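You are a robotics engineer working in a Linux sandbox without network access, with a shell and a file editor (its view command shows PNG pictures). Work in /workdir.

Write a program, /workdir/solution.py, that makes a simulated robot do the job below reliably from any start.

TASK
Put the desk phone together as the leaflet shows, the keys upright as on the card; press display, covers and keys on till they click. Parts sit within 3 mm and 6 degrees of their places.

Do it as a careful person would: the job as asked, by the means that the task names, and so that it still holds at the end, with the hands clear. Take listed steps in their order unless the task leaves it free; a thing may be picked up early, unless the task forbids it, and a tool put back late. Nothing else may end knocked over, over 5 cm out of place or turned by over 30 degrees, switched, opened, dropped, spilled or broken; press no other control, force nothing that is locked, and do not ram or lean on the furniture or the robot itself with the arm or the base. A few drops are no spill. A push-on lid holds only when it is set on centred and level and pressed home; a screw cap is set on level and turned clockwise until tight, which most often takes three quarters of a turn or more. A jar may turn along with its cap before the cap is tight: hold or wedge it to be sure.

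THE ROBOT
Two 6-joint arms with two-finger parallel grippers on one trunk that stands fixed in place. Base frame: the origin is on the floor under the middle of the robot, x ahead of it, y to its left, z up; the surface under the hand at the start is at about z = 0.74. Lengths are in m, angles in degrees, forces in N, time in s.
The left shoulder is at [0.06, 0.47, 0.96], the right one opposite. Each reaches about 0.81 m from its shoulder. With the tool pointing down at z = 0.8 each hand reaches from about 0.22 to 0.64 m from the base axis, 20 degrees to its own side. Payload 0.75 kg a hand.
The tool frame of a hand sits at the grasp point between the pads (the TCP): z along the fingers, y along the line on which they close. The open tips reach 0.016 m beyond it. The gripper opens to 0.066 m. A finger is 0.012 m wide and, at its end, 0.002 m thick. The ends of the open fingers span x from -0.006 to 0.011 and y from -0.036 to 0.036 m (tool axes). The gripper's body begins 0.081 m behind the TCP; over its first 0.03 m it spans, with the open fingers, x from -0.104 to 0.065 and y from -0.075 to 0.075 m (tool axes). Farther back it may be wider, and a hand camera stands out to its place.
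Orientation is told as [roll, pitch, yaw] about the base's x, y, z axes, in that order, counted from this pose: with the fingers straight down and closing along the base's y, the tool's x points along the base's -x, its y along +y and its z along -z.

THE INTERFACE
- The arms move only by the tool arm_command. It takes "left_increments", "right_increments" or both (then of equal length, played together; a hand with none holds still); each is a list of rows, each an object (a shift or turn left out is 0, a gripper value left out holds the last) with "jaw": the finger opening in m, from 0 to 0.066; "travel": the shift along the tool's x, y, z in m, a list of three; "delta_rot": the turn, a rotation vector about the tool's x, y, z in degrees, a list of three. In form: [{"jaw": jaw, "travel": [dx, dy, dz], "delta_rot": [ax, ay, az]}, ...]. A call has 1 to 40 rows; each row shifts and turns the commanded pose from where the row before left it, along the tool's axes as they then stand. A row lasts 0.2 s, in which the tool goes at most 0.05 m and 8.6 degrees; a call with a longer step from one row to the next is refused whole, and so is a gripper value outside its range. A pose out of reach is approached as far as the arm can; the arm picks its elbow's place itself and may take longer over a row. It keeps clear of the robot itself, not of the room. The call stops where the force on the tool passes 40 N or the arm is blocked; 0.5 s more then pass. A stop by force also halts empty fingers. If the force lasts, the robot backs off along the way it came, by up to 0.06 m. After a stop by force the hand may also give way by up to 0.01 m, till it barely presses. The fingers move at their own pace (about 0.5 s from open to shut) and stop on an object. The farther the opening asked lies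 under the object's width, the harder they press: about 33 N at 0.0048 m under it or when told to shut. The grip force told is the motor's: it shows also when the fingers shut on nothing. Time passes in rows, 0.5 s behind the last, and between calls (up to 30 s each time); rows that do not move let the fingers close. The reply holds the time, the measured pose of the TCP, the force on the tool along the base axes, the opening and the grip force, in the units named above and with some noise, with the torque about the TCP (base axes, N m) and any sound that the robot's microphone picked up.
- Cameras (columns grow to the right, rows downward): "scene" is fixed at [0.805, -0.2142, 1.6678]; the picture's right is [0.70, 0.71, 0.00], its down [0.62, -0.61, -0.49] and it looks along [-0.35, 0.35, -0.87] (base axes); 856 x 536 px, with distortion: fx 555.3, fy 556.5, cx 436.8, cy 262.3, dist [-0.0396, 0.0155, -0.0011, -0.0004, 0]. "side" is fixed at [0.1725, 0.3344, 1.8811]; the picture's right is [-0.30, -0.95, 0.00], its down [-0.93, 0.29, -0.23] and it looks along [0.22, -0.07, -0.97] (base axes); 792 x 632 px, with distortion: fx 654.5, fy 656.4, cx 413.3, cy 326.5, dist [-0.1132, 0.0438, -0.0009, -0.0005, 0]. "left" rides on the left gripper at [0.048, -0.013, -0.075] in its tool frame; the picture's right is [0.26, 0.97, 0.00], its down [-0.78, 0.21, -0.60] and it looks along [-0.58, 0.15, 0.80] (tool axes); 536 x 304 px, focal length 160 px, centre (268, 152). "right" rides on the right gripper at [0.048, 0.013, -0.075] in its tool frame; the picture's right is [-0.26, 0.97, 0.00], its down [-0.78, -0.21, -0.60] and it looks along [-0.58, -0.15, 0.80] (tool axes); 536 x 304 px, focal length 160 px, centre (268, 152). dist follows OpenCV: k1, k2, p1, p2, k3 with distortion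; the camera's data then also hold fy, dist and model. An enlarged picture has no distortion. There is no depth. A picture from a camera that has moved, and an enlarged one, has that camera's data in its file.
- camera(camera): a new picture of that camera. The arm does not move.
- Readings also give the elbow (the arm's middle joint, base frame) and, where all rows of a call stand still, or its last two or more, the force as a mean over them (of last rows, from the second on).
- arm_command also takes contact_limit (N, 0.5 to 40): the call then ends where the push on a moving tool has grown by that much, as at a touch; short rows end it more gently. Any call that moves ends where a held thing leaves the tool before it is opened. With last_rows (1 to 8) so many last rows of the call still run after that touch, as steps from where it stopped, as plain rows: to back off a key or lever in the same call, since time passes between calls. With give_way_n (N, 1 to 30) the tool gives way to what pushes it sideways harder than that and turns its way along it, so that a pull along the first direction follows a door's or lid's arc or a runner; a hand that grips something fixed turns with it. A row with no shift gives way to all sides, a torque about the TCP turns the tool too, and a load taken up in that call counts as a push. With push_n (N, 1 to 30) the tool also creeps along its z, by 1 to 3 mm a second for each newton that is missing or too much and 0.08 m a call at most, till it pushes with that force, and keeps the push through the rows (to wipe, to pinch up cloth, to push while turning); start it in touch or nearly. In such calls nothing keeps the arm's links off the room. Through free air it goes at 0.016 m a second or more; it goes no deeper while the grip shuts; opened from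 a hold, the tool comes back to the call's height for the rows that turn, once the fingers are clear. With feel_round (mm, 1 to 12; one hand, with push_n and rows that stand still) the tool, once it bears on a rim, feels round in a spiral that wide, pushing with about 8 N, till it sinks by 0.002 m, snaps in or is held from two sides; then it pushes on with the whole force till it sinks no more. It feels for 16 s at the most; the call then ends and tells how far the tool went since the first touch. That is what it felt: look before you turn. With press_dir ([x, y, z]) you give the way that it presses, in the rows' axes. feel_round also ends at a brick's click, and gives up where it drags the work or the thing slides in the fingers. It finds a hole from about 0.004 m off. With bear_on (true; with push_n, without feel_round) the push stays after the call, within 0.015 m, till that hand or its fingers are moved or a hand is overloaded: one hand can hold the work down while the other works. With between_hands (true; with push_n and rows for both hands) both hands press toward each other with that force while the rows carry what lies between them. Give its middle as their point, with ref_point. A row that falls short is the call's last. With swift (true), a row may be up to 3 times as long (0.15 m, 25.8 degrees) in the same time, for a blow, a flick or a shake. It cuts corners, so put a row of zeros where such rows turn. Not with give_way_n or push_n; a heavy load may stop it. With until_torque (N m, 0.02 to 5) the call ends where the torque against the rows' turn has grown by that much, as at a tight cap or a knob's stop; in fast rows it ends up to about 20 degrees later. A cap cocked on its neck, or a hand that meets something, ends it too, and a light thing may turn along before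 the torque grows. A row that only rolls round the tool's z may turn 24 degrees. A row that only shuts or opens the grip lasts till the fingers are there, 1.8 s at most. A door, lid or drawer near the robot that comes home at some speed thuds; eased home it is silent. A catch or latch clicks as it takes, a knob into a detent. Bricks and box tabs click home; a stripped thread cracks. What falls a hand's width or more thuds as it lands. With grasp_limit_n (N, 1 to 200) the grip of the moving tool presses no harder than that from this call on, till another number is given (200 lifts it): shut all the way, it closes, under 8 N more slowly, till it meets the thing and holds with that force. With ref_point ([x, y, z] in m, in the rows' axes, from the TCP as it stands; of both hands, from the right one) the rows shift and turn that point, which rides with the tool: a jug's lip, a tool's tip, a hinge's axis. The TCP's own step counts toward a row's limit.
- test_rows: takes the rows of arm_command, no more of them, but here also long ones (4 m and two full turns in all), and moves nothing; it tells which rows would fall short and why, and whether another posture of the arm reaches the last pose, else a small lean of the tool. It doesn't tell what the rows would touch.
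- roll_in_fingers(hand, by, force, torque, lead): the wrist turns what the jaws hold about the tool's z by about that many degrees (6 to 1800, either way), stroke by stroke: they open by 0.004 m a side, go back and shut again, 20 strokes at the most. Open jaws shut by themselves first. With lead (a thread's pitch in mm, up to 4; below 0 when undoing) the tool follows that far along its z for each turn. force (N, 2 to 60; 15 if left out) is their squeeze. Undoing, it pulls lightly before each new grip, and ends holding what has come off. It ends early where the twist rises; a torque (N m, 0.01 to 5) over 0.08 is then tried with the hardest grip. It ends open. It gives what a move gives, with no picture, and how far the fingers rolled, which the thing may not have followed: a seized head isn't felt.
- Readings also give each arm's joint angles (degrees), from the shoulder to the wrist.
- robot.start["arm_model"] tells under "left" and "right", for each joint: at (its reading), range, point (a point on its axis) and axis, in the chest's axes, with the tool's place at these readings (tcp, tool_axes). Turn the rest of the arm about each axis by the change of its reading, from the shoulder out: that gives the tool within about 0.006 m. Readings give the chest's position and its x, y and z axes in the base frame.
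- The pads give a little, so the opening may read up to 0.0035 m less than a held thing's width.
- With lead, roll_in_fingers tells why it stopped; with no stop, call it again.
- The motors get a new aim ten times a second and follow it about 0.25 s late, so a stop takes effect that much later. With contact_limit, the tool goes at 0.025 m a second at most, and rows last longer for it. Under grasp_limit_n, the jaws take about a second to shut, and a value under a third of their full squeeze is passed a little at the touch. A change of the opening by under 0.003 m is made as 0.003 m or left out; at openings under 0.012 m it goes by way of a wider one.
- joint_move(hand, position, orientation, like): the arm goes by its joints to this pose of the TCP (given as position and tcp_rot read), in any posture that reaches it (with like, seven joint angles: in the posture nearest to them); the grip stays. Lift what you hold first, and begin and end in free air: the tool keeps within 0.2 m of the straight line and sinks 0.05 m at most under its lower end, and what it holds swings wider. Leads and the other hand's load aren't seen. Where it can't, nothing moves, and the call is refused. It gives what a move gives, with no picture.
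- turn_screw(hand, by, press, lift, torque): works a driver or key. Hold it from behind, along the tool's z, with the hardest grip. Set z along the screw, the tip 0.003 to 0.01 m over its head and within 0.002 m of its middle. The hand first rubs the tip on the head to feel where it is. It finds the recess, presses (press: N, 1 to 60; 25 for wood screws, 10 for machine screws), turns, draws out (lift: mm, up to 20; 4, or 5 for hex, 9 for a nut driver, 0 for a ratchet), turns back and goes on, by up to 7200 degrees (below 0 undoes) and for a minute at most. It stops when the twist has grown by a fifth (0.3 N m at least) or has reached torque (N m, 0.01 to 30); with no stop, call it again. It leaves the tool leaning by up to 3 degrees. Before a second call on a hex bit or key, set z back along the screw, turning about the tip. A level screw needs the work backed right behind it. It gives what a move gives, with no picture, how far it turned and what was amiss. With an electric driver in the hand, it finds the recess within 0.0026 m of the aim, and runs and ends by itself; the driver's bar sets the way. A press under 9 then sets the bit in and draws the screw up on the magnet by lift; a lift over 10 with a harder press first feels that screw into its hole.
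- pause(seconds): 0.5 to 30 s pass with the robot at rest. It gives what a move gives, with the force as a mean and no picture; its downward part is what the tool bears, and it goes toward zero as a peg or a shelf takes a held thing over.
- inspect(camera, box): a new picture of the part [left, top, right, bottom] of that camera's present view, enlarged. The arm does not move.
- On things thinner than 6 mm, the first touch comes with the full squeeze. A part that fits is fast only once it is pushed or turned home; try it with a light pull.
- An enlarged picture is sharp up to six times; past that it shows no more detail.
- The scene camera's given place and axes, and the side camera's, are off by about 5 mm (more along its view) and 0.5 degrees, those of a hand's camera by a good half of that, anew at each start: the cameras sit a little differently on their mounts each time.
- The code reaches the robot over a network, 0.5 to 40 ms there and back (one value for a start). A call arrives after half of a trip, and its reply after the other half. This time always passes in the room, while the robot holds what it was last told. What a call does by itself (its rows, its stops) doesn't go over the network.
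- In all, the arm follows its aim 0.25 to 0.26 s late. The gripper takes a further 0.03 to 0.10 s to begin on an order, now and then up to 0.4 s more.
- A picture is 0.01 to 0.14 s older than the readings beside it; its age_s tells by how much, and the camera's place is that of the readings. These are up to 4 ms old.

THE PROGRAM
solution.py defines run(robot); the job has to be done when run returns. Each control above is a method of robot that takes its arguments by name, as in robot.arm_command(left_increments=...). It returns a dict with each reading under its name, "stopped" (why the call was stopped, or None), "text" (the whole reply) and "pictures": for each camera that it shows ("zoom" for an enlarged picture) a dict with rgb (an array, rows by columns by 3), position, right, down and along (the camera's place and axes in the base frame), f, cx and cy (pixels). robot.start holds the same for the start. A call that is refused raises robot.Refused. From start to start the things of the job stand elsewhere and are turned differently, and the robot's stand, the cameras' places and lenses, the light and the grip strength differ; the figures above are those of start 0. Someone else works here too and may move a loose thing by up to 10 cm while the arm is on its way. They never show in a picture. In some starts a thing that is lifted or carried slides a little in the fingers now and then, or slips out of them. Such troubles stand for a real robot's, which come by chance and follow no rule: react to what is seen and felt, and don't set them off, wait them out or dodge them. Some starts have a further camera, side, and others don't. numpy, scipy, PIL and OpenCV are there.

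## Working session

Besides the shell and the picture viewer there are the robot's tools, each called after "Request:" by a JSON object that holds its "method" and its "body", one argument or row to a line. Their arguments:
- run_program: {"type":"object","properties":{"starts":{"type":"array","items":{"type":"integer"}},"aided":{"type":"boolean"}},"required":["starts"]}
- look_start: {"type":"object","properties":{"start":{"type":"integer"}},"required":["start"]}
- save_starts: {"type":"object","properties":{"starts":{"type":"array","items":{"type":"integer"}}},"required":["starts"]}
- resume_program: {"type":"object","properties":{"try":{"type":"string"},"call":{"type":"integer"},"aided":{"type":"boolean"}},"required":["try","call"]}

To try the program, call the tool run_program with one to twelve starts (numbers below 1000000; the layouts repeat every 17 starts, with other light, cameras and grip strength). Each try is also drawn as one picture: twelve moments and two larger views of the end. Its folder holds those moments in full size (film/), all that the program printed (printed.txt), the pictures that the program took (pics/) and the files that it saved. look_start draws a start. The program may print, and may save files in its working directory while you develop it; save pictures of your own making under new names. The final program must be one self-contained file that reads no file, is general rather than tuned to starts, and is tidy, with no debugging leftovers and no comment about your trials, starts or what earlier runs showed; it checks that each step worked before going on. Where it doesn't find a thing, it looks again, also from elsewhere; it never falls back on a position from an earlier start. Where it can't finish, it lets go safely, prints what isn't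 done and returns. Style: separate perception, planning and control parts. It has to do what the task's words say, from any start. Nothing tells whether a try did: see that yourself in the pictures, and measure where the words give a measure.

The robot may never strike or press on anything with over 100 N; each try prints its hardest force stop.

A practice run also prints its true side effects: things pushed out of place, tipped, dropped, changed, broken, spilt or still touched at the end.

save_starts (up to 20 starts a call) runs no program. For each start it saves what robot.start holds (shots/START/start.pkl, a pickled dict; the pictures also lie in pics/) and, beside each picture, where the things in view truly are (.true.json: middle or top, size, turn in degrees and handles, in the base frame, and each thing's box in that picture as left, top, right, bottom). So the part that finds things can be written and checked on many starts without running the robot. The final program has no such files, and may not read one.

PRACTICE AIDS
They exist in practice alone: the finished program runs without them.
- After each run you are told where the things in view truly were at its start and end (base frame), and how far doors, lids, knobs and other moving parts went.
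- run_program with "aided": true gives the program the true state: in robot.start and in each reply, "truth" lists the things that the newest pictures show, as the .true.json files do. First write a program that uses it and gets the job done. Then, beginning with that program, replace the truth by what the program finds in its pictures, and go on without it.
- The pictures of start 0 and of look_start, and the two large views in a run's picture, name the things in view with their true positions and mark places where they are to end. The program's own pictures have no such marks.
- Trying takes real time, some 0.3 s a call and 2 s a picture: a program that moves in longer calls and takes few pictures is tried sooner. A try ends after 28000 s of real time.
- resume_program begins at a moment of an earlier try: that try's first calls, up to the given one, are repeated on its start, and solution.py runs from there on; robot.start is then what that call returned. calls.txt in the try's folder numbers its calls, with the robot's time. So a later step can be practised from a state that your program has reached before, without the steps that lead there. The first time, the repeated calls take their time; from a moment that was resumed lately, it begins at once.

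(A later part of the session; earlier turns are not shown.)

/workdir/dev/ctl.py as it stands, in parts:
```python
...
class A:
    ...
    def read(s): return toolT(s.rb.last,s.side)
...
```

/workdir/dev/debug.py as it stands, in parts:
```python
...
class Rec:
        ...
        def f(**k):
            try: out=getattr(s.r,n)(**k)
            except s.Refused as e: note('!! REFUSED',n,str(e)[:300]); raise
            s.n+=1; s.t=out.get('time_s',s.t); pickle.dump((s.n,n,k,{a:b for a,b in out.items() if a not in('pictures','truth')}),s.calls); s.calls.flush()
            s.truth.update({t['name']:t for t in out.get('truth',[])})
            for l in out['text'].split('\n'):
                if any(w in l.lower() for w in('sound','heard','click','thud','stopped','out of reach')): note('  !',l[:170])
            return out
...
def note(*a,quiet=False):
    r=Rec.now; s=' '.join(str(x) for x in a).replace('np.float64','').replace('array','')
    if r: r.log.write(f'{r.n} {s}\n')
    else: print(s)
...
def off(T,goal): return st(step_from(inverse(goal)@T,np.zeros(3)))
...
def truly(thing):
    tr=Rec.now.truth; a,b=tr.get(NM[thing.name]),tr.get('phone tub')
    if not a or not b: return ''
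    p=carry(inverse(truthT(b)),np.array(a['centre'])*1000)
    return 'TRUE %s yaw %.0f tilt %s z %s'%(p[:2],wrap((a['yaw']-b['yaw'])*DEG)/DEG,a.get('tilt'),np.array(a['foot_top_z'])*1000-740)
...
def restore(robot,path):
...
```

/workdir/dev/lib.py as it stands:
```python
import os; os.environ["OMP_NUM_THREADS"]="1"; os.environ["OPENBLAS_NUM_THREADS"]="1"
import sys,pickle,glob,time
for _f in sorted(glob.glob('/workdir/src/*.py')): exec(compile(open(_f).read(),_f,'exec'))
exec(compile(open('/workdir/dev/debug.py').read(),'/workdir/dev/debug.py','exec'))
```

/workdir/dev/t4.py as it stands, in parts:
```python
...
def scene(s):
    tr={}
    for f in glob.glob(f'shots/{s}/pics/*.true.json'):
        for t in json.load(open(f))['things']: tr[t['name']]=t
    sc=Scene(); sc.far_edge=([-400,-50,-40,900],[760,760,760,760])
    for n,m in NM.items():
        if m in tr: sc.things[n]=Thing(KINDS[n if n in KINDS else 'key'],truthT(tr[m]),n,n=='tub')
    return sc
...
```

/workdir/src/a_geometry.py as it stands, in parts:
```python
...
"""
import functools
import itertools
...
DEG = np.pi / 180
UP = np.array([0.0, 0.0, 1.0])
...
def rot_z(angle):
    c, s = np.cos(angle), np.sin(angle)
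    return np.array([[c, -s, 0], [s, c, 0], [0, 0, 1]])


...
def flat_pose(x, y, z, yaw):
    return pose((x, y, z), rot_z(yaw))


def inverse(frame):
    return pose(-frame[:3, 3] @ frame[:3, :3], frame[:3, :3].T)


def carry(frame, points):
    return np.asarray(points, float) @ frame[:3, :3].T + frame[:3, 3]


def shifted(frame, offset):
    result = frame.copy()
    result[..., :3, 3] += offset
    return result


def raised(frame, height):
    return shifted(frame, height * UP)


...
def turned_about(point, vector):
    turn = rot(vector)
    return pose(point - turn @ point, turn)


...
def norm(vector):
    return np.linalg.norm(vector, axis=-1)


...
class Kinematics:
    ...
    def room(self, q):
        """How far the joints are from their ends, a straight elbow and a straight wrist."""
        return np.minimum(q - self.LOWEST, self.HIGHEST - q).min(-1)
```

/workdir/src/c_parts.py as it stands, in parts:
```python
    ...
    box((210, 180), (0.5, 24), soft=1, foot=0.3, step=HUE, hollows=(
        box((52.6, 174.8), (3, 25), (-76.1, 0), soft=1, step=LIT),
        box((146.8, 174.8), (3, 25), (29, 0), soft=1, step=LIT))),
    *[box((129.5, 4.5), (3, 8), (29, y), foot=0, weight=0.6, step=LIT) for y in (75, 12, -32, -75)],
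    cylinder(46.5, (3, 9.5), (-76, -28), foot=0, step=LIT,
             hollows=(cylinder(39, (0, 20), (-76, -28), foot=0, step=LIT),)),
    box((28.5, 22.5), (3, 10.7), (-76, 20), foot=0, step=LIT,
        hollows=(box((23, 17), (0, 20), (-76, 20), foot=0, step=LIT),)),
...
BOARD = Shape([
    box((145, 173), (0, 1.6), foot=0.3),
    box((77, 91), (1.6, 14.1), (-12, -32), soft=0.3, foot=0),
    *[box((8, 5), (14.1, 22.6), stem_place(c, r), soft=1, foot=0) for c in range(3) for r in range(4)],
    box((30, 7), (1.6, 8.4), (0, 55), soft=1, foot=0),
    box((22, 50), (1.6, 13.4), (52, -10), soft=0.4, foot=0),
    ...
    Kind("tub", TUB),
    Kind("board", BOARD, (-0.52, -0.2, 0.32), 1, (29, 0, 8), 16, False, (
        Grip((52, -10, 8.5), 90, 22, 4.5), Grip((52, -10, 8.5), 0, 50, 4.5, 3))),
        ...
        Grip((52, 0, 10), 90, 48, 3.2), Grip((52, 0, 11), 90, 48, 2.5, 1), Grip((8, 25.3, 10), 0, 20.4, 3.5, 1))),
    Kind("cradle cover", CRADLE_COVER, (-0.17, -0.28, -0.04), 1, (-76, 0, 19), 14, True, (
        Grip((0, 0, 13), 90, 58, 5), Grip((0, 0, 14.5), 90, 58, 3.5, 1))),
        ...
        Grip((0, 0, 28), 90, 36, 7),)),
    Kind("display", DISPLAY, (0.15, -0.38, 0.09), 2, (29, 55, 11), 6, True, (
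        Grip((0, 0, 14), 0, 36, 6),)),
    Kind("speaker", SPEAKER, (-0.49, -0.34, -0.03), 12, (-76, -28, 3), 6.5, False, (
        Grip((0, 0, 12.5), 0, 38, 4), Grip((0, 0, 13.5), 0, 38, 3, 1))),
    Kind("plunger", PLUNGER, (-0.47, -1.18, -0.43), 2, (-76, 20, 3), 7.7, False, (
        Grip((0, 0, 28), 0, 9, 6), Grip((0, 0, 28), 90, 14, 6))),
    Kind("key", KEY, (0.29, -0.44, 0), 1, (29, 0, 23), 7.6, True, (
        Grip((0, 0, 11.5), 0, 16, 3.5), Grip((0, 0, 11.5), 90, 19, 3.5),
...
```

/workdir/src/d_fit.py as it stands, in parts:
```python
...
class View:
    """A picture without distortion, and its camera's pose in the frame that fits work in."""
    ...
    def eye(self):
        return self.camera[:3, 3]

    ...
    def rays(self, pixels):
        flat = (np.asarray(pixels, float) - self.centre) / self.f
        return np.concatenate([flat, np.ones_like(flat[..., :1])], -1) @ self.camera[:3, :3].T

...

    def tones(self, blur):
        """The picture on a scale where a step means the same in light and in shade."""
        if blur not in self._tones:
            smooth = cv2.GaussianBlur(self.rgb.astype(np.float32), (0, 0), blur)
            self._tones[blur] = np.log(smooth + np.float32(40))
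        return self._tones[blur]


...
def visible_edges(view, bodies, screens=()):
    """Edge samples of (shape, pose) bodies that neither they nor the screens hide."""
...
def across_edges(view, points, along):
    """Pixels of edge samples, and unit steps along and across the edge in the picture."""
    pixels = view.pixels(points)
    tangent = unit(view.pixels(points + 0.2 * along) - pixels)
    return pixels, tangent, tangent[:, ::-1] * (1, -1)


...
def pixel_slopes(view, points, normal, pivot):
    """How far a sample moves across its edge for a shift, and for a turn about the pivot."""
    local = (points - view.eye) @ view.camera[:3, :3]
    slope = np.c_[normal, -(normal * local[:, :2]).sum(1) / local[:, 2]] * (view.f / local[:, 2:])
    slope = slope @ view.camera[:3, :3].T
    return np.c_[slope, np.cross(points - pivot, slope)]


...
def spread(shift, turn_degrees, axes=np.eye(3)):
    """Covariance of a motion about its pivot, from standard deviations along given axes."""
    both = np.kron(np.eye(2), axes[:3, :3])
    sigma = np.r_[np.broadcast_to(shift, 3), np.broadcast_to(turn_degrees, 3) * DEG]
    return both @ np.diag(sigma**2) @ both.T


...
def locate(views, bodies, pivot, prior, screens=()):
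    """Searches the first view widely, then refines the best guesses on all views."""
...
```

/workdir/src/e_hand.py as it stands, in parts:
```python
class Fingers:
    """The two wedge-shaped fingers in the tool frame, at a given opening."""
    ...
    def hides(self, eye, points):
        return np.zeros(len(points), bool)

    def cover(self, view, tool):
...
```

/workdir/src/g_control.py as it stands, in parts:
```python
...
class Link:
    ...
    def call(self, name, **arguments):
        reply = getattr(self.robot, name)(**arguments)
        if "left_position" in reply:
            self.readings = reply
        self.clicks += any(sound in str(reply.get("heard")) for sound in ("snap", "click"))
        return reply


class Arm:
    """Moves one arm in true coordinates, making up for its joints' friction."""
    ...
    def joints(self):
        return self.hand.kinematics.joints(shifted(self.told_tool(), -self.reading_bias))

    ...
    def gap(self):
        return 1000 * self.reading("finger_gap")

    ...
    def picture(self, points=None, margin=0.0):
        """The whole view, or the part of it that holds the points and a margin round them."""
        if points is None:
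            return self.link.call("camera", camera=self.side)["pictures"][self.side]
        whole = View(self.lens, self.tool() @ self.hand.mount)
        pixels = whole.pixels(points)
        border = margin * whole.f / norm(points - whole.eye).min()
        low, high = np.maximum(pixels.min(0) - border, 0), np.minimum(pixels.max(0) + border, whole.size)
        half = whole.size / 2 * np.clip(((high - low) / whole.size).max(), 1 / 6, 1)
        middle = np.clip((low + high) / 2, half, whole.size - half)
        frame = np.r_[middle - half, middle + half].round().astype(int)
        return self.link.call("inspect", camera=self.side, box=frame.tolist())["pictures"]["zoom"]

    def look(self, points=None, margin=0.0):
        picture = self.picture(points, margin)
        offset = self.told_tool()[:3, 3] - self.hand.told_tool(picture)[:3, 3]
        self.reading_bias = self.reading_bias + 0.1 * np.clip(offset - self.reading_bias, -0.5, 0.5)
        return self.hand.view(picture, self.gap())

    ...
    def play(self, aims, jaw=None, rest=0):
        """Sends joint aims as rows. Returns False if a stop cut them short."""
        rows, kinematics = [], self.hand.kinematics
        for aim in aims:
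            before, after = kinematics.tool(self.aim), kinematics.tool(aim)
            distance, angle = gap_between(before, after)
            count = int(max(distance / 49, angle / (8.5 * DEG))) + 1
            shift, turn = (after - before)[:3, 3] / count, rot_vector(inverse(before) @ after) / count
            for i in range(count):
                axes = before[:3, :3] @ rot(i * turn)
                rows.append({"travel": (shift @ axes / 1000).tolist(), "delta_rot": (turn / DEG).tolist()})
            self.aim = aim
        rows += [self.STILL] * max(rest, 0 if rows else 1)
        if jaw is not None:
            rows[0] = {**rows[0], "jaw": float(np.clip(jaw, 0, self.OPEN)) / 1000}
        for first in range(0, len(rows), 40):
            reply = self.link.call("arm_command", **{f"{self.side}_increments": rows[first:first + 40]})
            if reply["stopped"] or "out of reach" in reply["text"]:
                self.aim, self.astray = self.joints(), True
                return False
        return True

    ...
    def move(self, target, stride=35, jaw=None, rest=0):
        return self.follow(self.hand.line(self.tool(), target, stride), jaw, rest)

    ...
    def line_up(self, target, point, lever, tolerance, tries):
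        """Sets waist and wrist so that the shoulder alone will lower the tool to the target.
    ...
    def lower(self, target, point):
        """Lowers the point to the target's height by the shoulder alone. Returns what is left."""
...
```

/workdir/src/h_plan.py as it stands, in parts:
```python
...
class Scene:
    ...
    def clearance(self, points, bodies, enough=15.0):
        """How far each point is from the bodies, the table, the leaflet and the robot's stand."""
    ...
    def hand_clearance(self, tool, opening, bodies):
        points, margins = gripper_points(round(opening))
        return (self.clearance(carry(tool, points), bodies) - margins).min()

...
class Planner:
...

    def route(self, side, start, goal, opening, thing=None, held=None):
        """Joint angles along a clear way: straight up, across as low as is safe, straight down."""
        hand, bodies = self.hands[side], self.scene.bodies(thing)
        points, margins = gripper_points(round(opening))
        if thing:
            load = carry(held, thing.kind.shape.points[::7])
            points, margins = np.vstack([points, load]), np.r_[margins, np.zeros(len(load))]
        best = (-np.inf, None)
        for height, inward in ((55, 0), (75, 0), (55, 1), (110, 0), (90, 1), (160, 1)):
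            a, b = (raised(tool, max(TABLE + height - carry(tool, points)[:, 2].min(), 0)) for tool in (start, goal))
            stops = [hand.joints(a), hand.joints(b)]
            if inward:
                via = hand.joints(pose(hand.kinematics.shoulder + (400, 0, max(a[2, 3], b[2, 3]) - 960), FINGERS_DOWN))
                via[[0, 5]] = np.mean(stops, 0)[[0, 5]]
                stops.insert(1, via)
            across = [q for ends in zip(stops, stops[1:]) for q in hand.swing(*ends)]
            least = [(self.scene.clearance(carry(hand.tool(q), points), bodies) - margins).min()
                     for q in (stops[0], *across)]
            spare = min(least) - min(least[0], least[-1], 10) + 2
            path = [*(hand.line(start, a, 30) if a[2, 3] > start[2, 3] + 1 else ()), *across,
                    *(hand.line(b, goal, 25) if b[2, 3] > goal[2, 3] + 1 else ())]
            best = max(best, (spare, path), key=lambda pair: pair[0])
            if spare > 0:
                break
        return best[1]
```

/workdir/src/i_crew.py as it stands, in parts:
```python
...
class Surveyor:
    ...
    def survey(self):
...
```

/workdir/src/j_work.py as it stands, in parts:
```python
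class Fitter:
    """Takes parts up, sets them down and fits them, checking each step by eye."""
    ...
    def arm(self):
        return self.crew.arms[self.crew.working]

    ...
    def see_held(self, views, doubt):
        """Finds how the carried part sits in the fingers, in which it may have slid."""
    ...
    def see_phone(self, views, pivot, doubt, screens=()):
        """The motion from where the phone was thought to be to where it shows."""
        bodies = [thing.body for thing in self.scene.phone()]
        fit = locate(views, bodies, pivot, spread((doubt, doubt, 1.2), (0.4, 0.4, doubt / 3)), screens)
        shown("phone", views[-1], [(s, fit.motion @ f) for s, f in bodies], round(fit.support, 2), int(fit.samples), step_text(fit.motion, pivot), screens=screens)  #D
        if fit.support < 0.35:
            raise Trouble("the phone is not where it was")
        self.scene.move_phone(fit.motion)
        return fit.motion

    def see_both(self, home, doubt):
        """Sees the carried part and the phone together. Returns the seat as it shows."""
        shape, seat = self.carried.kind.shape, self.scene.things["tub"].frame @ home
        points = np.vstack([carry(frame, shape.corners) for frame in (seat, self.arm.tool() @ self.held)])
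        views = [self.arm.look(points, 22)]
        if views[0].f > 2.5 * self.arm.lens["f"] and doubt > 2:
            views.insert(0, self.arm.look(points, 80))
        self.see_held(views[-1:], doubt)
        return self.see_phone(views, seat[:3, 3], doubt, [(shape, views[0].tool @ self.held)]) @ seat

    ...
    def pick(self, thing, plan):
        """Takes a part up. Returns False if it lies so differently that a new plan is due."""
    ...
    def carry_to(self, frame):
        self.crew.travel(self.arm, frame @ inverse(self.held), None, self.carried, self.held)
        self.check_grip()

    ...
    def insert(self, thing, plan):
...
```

View /workdir/view/cradle_cover.jpg

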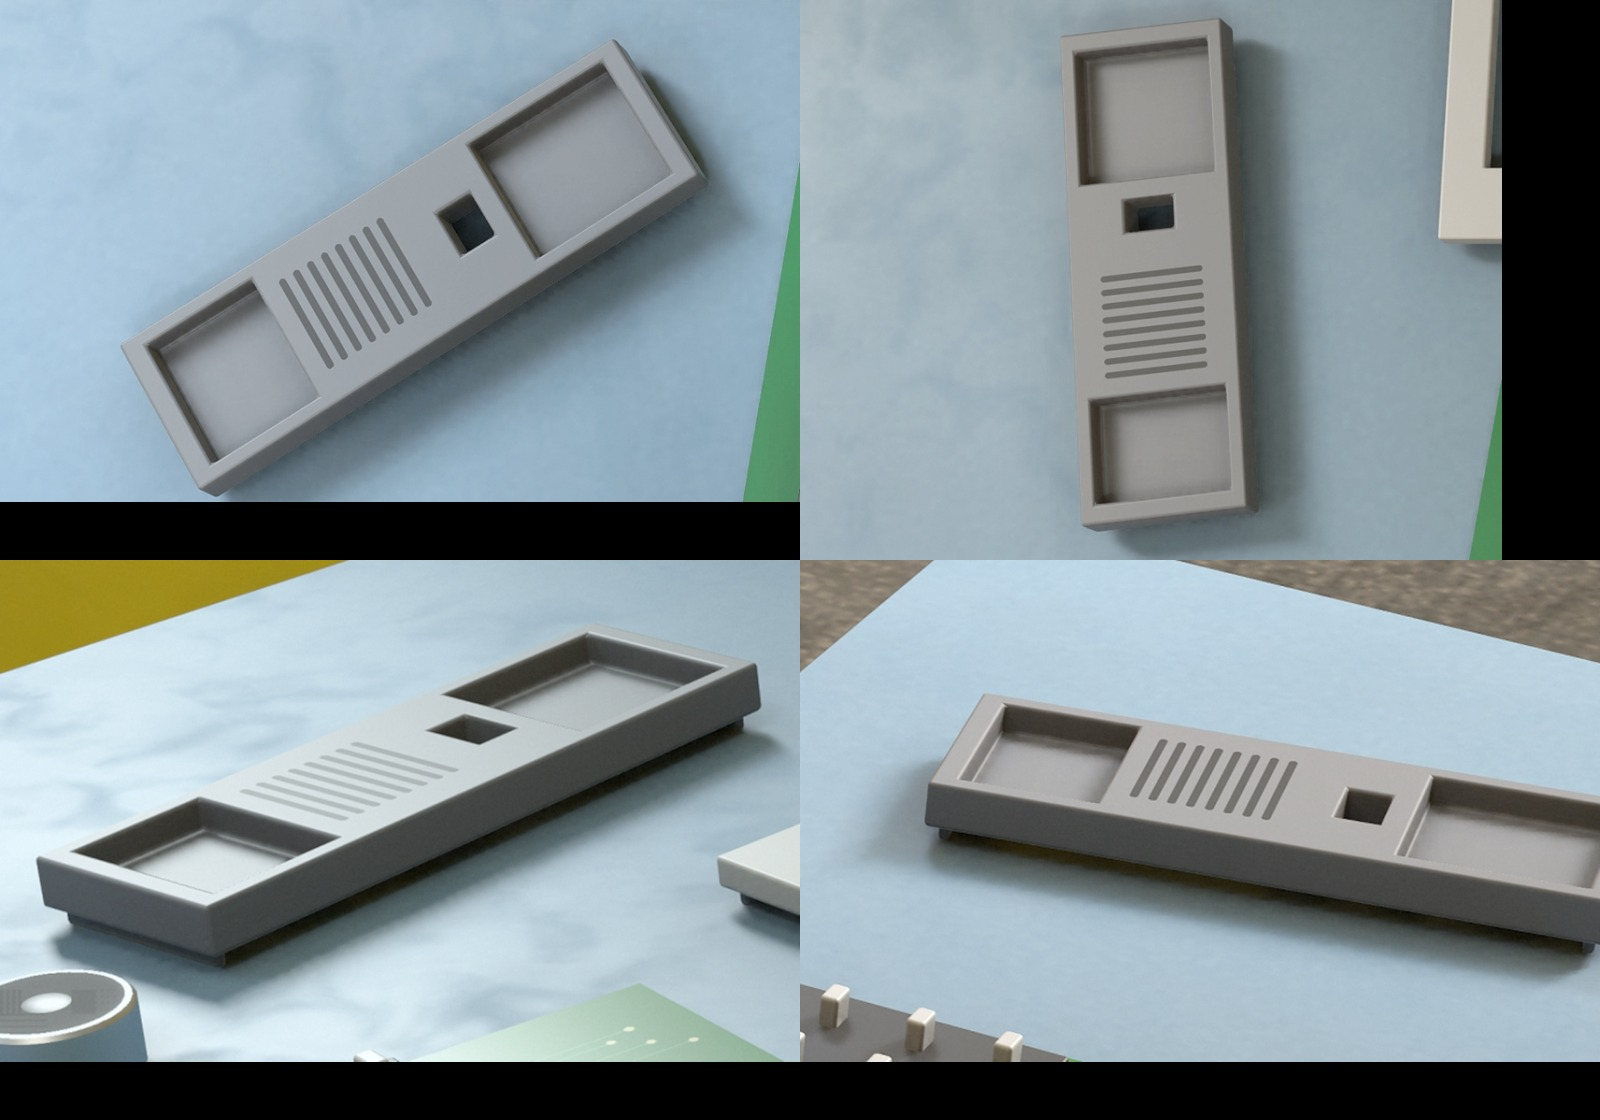

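```bash
cd /workdir; python3 - <<'E'
p='src/c_parts.py'; s=open(p).read()
s=s.replace("(3, 25), (-76.1, 0)","(6, 25), (-76.1, 0)").replace("(3, 25), (29, 0)","(6, 25), (29, 0)").replace("(129.5, 4.5), (3, 8)","(129.5, 4.5), (6, 8.5)").replace("(3, 9.5), (-76, -28)","(6, 9.5), (-76, -28)").replace("(3, 10.7), (-76, 20)","(6, 10.7), (-76, 20)")
s=s.replace("(-76, -28, 3), 6.5","(-76, -28, 6), 4").replace("(-76, 20, 3), 7.7","(-76, 20, 6), 5").replace("(29, 0, 8), 16","(29, 0, 9), 15").replace("(29, 0, 23), 7.6","(29, 0, 24), 7.6").replace("(29, 55, 11)","(29, 55, 12)").replace("(-76, 0, 19), 14","(-76, 0, 19), 17")
open(p,'w').write(s)
p='src/d_fit.py'; s=open(p).read()
s=s.replace('''    def tones(self, blur):''','''    def behind(self, shape, frame):
        """The same view with all that a body covers, and a little more, left out."""
        rows, columns = np.mgrid[1:self.size[1]:3, 1:self.size[0]:3]
        ends = self.eye + 900 * self.rays(np.c_[columns.ravel(), rows.ravel()])
        hidden = shape.hides(*(carry(inverse(frame), points) for points in (self.eye, ends)))
        mask = cv2.resize(hidden.reshape(rows.shape).astype(np.uint8), None, fx=3, fy=3, interpolation=cv2.INTER_NEAREST)
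        view = copy.copy(self)
        view.maps, view.covered = None, self.covered.copy()
        common = tuple(slice(n) for n in np.minimum(mask.shape, self.covered.shape))
        view.covered[common] |= cv2.dilate(mask, np.ones((5, 5), np.uint8))[common] > 0
        return view

    def tones(self, blur):''')
open(p,'w').write(s)
p='src/h_plan.py'; s=open(p).read()
s=s.replace('''    def route(self''','''    def outlook(self, side, blank, thing, held, seat):
        """A pose over a seat from which the phone shows well past the carried part."""
        hand, shape = self.hands[side], thing.kind.shape
        phone = [part.body for part in self.scene.phone()]
        view, best = blank.behind(shape, blank.tool @ held), (-np.inf, None)
        asides = [(0, 0, 0)] + [rot_z(turn * 45 * DEG)[:, 0] * far for turn in range(8) for far in (60, 120)]
        for aside, height in itertools.product(asides, (45, 90)):
            tool = shifted(seat, aside + height * UP) @ inverse(held)
            load = carry(tool @ held, shape.corners)
            if hand.room(tool) < 2 * DEG or min(self.scene.hand_clearance(tool, 40, ()), self.scene.clearance(load, ()).min()) < 8:
                continue
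            view.camera = tool @ hand.mount
            points, along, weight, *_ = visible_edges(view, phone)
            slopes = pixel_slopes(view, points, across_edges(view, points, along)[2], seat[:3, 3])
            doubt = np.linalg.inv((slopes.T * weight / 6) @ slopes + np.linalg.inv(spread(3, (0.4, 0.4, 2))))
            worth = -np.sqrt(doubt[0, 0] + doubt[1, 1] + 80**2 * doubt[5, 5]) - 0.002 * (norm(np.array(aside)) + height)
            best = max(best, (worth, tool), key=lambda pair: pair[0])
        return best[1]

    def route(self''')
open(p,'w').write(s)
p='src/g_control.py'; s=open(p).read()
s=s.replace('''    def look(self''','''    def blank_view(self):
        """What the camera covers as the hand now stands, without taking a picture."""
        view = View(self.lens, self.tool() @ self.hand.mount)
        view.tool = self.tool()
        Fingers(self.gap()).cover(view, view.tool)
        return view

    def look(self''').replace("whole = View(self.lens, self.tool() @ self.hand.mount)","whole = self.blank_view()")
open(p,'w').write(s)
p='src/j_work.py'; s=open(p).read()
s=s.replace('''        fit = locate(views, bodies, pivot, spread((doubt, doubt, 1.2), (0.4, 0.4, doubt / 3)), screens)
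''','''        if self.carried:
            views = [view.behind(self.carried.kind.shape, view.tool @ self.held) for view in views]
        fit = locate(views, bodies, pivot, spread((doubt, doubt, 1.2), (0.4, 0.4, doubt / 3)), screens)
''').replace("return self.see_phone(views, seat[:3, 3], doubt, [(shape, views[0].tool @ self.held)]) @ seat","return self.see_phone(views, seat[:3, 3], doubt) @ seat")
open(p,'w').write(s)
E
sed -i 's/^import functools/import copy\nimport functools/' src/a_geometry.py
cat > solution.py <<'E'
import sys; sys.path.insert(0,'/workdir/dev')
from lib import *
def cornered(seat,half,sign,back,height,slopes):
    sign=np.array(sign); c=np.r_[sign*half,0]
    return seat@shifted(turned_about(c,(-sign[1]*slopes[1],sign[0]*slopes[0],0)),np.r_[-sign*back,height])
def run(robot):
    crew=restore(robot,'/workdir/runs/016_start%d/ck/survey.ck'%(1 if 'start1' == os.getcwd()[-6:] else 14)); f=Fitter(crew); sc=crew.scene; th=sc.things['board']
    plan=f.planner.plan(th); arm=crew.use(plan.side); f.pick(th,plan); home=inverse(sc.things['tub'].frame)@plan.end; kind=th.kind
    rng=np.random.default_rng(0)
    for trial,mode in enumerate(['plain']*3+['++','+-','-+','--']*2+['feel']*2):
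        seat=sc.things['tub'].frame@home
        tool=f.planner.outlook('left',arm.blank_view(),th,f.held,seat); f.carry_to(tool@f.held)
        v=arm.look(sc.things['tub'].corners,15); f.see_held([arm.look(carry(arm.tool()@f.held,BOARD.corners),10)],2); seat=f.see_phone([v],seat[:3,3],3)@seat
        err=flat_pose(*(rng.choice([-1.5,1.5],2)),0,rng.choice([-.5,.5])*DEG) if mode!='plain' and trial>6 else np.eye(4)
        true=seat; seat=seat@err; H=lambda:arm.tool()@f.held; I=inverse(f.held); point=f.held[:3,3]
        note('TRIAL',mode,'outlook',off(tool@f.held,true),'err',off(seat,true))
        if mode in('plain','feel'):
            f.carry_to(raised(seat,kind.entry+5)); m=arm.line_up(raised(seat,kind.entry)@I,point,80,.45,8); arm.lower(raised(seat,kind.entry-3)@I,point); note('  in %.2f'%m,off(H(),true))
            if mode=='feel':
                r=crew.link.call('arm_command',left_increments=[Arm.STILL]*2,push_n=8,feel_round=5,press_dir=(arm.tool()[:3,:3].T@-UP).tolist()); note('  feel',r['text'][r['text'].find('chest axes')+70:][:300],off(H(),true)); arm.aim=arm.joints(); arm.astray=True
        else:
            sign=[1 if c=='+' else -1 for c in mode]; half=np.array([72.5,86.5]); sl=9/(2*half-10); P=lambda b,h,k:cornered(seat,half,sign,b,kind.entry+h,sl*k); c=np.r_[sign*half,0]
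            C=lambda:(carry(inverse(true)@H(),c)-c-kind.entry*UP)
            f.carry_to(P(10,5,1)); arm.move(P(8,-4.5,1)@I,5); a=C(); arm.move(P(2,-4.5,1)@I,5); b=C(); arm.move(P(-3.5,-4.5,1)@I,4); note('  corner',a,b,C(),off(H(),true))
            arm.move(P(-4.5,-6,.5)@I,3); a=C(); arm.move(P(-5,-7,0)@I,3); note('  level',a,C(),off(H(),true)); seat=P(-2.5,-kind.entry,0)
        if mode!='feel':
            for h in(5,-1): arm.move(raised(seat,h)@I,5)
        note('  end',off(H(),true)); f.see_held([arm.look(carry(H(),BOARD.corners),10)],2); note('  RESULT',mode,off(H(),true),truly(th))
        arm.move(raised(arm.tool(),30),10)
E
grep "checkpoint survey" runs/016_start{1,14}/log.txt
```

```text
runs/016_start1/log.txt:114 == checkpoint survey
runs/016_start14/log.txt:112 == checkpoint survey
```

Request:
{"method": "resume_program", "body": {
  "try": "016_start1",
  "call": 114,
  "aided": true
}}

```text
start 1: the program ran to its end; ended at 390 s after 177 calls; force stops 0; side effects: ph board is still touched; picture: runs/017_start1/film.png
truly, at the start (base frame, m): phone tub middle [0.445, 0.25, 0.752], turned -90.0 degrees; circuit board middle [0.362, 0.461, 0.751], turned -86.0 degrees; phone speaker middle [0.517, 0.081, 0.748], turned 155.0 degrees; hook plunger middle [0.574, 0.314, 0.757], turned 12.0 degrees; spare handset middle [0.483, -0.152, 0.758], turned 71.0 degrees; phone display middle [0.304, 0.144, 0.75], turned -94.0 degrees; cradle cover middle [0.372, 0.679, 0.749], turned -39.0 degrees; keypad cover middle [0.552, 0.492, 0.746], turned 3.0 degrees; eight keycap middle [0.632, 0.133, 0.747], turned 165.0 degrees; star keycap middle [0.389, 0.037, 0.747], turned -11.0 degrees; three keycap middle [0.303, 0.219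, 0.747], turned 160.0 degrees; five keycap middle [0.422, 0.075, 0.747], turned 119.0 degrees; pound keycap middle [0.478, -0.046, 0.747], turned -96.0 degrees; one keycap middle [0.36, -0.012, 0.747], turned -172.0 degrees; seven keycap middle [0.258, 0.164, 0.747], turned 82.0 degrees; zero keycap middle [0.249, 0.091, 0.747], turned 74.0 degrees
truly, at the end (base frame, m): phone tub middle [0.448, 0.259, 0.752], turned -86.0 degrees; circuit board middle [0.453, 0.228, 0.8], turned -87.0 degrees; phone speaker middle [0.517, 0.081, 0.748], turned 155.0 degrees; hook plunger middle [0.574, 0.314, 0.757], turned 12.0 degrees; spare handset middle [0.483, -0.152, 0.758], turned 71.0 degrees; phone display middle [0.304, 0.144, 0.75], turned -94.0 degrees; cradle cover middle [0.372, 0.679, 0.749], turned -39.0 degrees; keypad cover middle [0.552, 0.492, 0.746], turned 3.0 degrees; eight keycap middle [0.632, 0.133, 0.747], turned 165.0 degrees; star keycap middle [0.389, 0.037, 0.747], turned -11.0 degrees; three keycap middle [0.303, 0.219, 0.747], turned 160.0 degrees; five keycap middle [0.422, 0.075, 0.747], turned 119.0 degrees; pound keycap middle [0.478, -0.046, 0.747], turned -96.0 degrees; one keycap middle [0.36, -0.012, 0.747], turned -172.0 degrees; seven keycap middle [0.258, 0.164, 0.747], turned 82.0 degrees; zero keycap middle [0.249, 0.091, 0.747], turned 74.0 degrees
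```

```bash
cd /workdir; grep -E "TRIAL|  in|corner|level|feel|RESULT" runs/017_start1/log.txt | cut -c1-170; wc -l src/*.py dev/*.py solution.py
```

```text
128 TRIAL plain outlook [-85.5 -83.5 45.2|0.7 -0.1 -0.5] err [0.0 0.0 0.0|0.0 0.0 0.0]
133   in 0.41 [-0.6 -0.3 12.7|-0.0 -0.0 -0.2]
136   RESULT plain [0.4 0.1 0.8|-0.3 0.0 0.2] TRUE [29.  1.] yaw 0 tilt 0 z [ 9. 33.]
140 TRIAL plain outlook [-85.5 -82.8 44.8|0.6 -0.3 -0.4] err [0.0 0.0 0.0|0.0 0.0 0.0]
144   in 0.42 [-0.5 1.3 14.0|0.4 0.1 -0.3]
147   RESULT plain [1.0 2.4 7.6|4.9 -0.3 0.0] TRUE [29.  2.] yaw 1 tilt 5 z [ 8. 47.]
151 TRIAL plain outlook [-87.0 -83.8 44.5|0.7 0.1 -0.3] err [0.0 0.0 0.0|0.0 0.0 0.0]
161   in 0.97 [0.3 -0.8 11.9|-0.2 0.0 -0.2]
164   RESULT plain [0.6 -0.4 0.3|-0.2 -0.3 0.4] TRUE [29.  -0.5] yaw 0 tilt 0 z [ 9. 32.]
168 TRIAL ++ outlook [-86.4 -82.0 44.5|0.7 -0.1 -0.3] err [0.0 0.0 0.0|0.0 0.0 0.0]
172   corner [-6.  -6.3 -3.8] [-1.8 -2.  -4.1] [ 2.7  3.2 -4.7] [3.0 3.5 20.1|-3.4 3.8 -0.0]
174   level [ 4.2  5.6 -6.5] [ 4.4  6.8 -7.7] [5.3 6.0 7.5|-0.0 0.1 0.6]
177   RESULT ++ [3.7 4.3 0.8|0.0 -0.6 0.2] TRUE [29.  -0.5] yaw 0 tilt 0 z [ 9. 32.]
181 TRIAL +- outlook [-90.2 -86.9 44.3|0.5 0.1 -0.3] err [0.0 0.0 0.0|0.0 0.0 0.0]
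185   corner [-7.4 10.4 -3.9] [-3.8  1.7 -4.9] [ 1.4 -1.9 -4.2] [1.9 -2.0 20.5|3.1 3.9 -0.1]
187   level [ 1.9 -2.6 -5.8] [ 3.5 -3.7 -6.6] [3.8 -3.5 8.2|-0.1 -0.1 -0.2]
190   RESULT +- [2.8 -3.4 0.5|0.2 -0.1 -0.1] TRUE [29.  -0.5] yaw 0 tilt 0 z [ 9. 32.]
194 TRIAL -+ outlook [-88.9 -79.0 44.4|0.3 -0.1 0.0] err [0.0 0.0 0.0|0.0 0.0 0.0]
198   corner [ 8.5 -8.9 -4.6] [ 2.4 -1.6 -5.7] [-1.6  2.4 -4.8] [-2.0 2.6 20.0|-3.3 -3.9 -0.1]
200   level [-3.2  3.2 -6.4] [-4.2  4.3 -7.6] [-4.4 4.1 7.5|-0.2 0.1 -0.1]
203   RESULT -+ [-3.0 3.4 0.6|0.1 -0.0 -0.2] TRUE [29.   0.5] yaw 0 tilt 0 z [ 9. 33.]
207 TRIAL -- outlook [-83.5 -85.7 44.6|0.1 -0.2 0.1] err [0.0 0.0 0.0|0.0 0.0 0.0]
211   corner [ 9.   9.  -3.2] [ 3.5  2.2 -4.3] [-2.4 -1.6 -3.2] [-2.3 -2.3 21.7|3.4 -3.9 -0.3]
213   level [-3.8 -2.2 -4.9] [-5.4 -3.8 -7.3] [-4.8 -4.3 8.5|0.3 -0.2 -0.4]
216   RESULT -- [-1.5 -1.4 0.6|-0.2 -0.3 0.4] TRUE [30.   0.5] yaw 0 tilt 0 z [ 9. 32.]
220 TRIAL ++ outlook [-86.5 -80.4 44.5|0.5 -0.0 -0.6] err [1.5 1.5 0.0|0.0 -0.0 0.5]
224   corner [-4.4 -3.4 -3.7] [-0.8  0.3 -3.8] [ 3.4  6.2 -3.8] [4.7 5.6 20.9|-3.2 3.8 0.7]
226   level [ 4.1  6.6 -6.6] [ 5.8  7.8 -7.3] [6.8 7.0 7.7|-0.1 -0.1 0.7]
229   RESULT ++ [5.1 4.7 0.7|0.3 -0.3 0.3] TRUE [28. -1.] yaw 0 tilt 0 z [ 9. 32.]
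233 TRIAL +- outlook [-92.5 -85.6 44.4|0.2 0.1 -0.3] err [-1.5 -1.5 0.0|-0.0 0.0 -0.5]
237   corner [-9.2  5.5 -5.5] [-5.1 -0.4 -4.5] [-0.4 -3.5 -3.6] [0.7 -3.1 21.3|3.3 3.9 -0.5]
239   level [ 0.7 -5.4 -6.5] [ 2.4 -6.1 -7.1] [3.1 -5.5 8.3|0.2 0.0 -0.5]
242   RESULT +- [3.2 -3.9 0.6|-0.4 -0.2 -0.1] TRUE [29. -0.] yaw 0 tilt 0 z [ 9. 33.]
246 TRIAL -+ outlook [-90.6 -77.4 44.5|0.7 -0.0 -0.1] err [-1.5 -1.5 0.0|0.0 -0.0 -0.5]
250   corner [  5.8 -10.2  -6.3] [ 2.4 -1.9 -3.9] [-3.   1.6 -4.7] [-4.0 1.3 20.1|-3.3 -3.8 -0.5]
252   level [-3.4  2.8 -6.4] [-3.8  3.6 -7.4] [-4.4 3.1 7.9|0.1 -0.3 -0.4]
255   RESULT -+ [-3.4 2.7 0.7|0.2 -0.1 -0.4] TRUE [30.  -0.5] yaw 0 tilt 0 z [ 9. 32.]
259 TRIAL -- outlook [-84.0 -84.5 44.4|0.2 -0.1 0.2] err [1.5 1.5 0.0|0.0 0.0 0.5]
263   corner [10.  11.4 -4.8] [ 4.1  3.6 -6.6] [-0.6 -0.6 -4.8] [-1.1 -0.8 20.3|3.5 -3.8 0.1]
265   level [-1.  -1.  -5.1] [-1.8 -1.7 -6.5] [-1.9 -1.6 9.6|0.5 -0.4 0.1]
268   RESULT -- [-0.2 0.6 0.8|-0.1 -0.1 0.7] TRUE [29.1  1. ] yaw 0 tilt 0 z [ 9. 33.]
272 TRIAL feel outlook [-87.9 -81.4 44.2|0.6 -0.0 -0.8] err [1.5 1.5 0.0|0.0 -0.0 0.5]
275   in 0.34 [1.8 2.6 15.0|0.5 -0.4 0.5]
276   feel 
277   RESULT feel [-5.2 -0.2 0.4|-0.2 -0.2 0.6] TRUE [29.  -0.5] yaw 0 tilt 0 z [ 9. 32.]
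283 TRIAL feel outlook [-85.5 -81.0 44.4|0.6 0.0 -0.9] err [1.5 1.5 0.0|0.0 0.0 0.5]
288   in 0.40 [2.0 1.3 15.2|0.2 -0.3 0.5]
289   feel 
290   RESULT feel [-5.8 -1.0 0.7|-0.3 -0.3 0.6] TRUE [28.1  0.5] yaw 0 tilt 0 z [ 9. 32.]
   157 src/a_geometry.py
   174 src/b_shapes.py
    89 src/c_parts.py
   253 src/d_fit.py
   151 src/e_hand.py
    90 src/f_detect.py
   194 src/g_control.py
   271 src/h_plan.py
   174 src/i_crew.py
   184 src/j_work.py
    52 dev/basic.py
    46 dev/common.py
    20 dev/ctl.py
    78 dev/debug.py
    11 dev/drift.py
    21 dev/err1.py
    27 dev/err2.py
     8 dev/f2.py
    22 dev/f3.py
    15 dev/f4.py
    35 dev/fing.py
   117 dev/geofit.py
    14 dev/jl.py
    15 dev/lag.py
    10 dev/lag2.py
    13 dev/lag3.py
     4 dev/lib.py
    18 dev/list2.py
    15 dev/list_starts.py
     7 dev/m.py
    13 dev/m2.py
     9 dev/m3.py
    16 dev/m4.py
    33 dev/m5.py
    14 dev/m6.py
     7 dev/mont.py
    17 dev/mosaic.py
    22 dev/plans.py
    11 dev/pp.py
    14 dev/reach.py
    15 dev/rect.py
     6 dev/sv.py
    14 dev/t1.py
    15 dev/t2.py
    25 dev/t3.py
    21 dev/t4.py
    18 dev/tubb.py
    18 dev/tubc.py
    14 dev/tubr.py
    17 dev/tubv.py
    14 dev/u.py
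    29 solution.py
  2647 total
```

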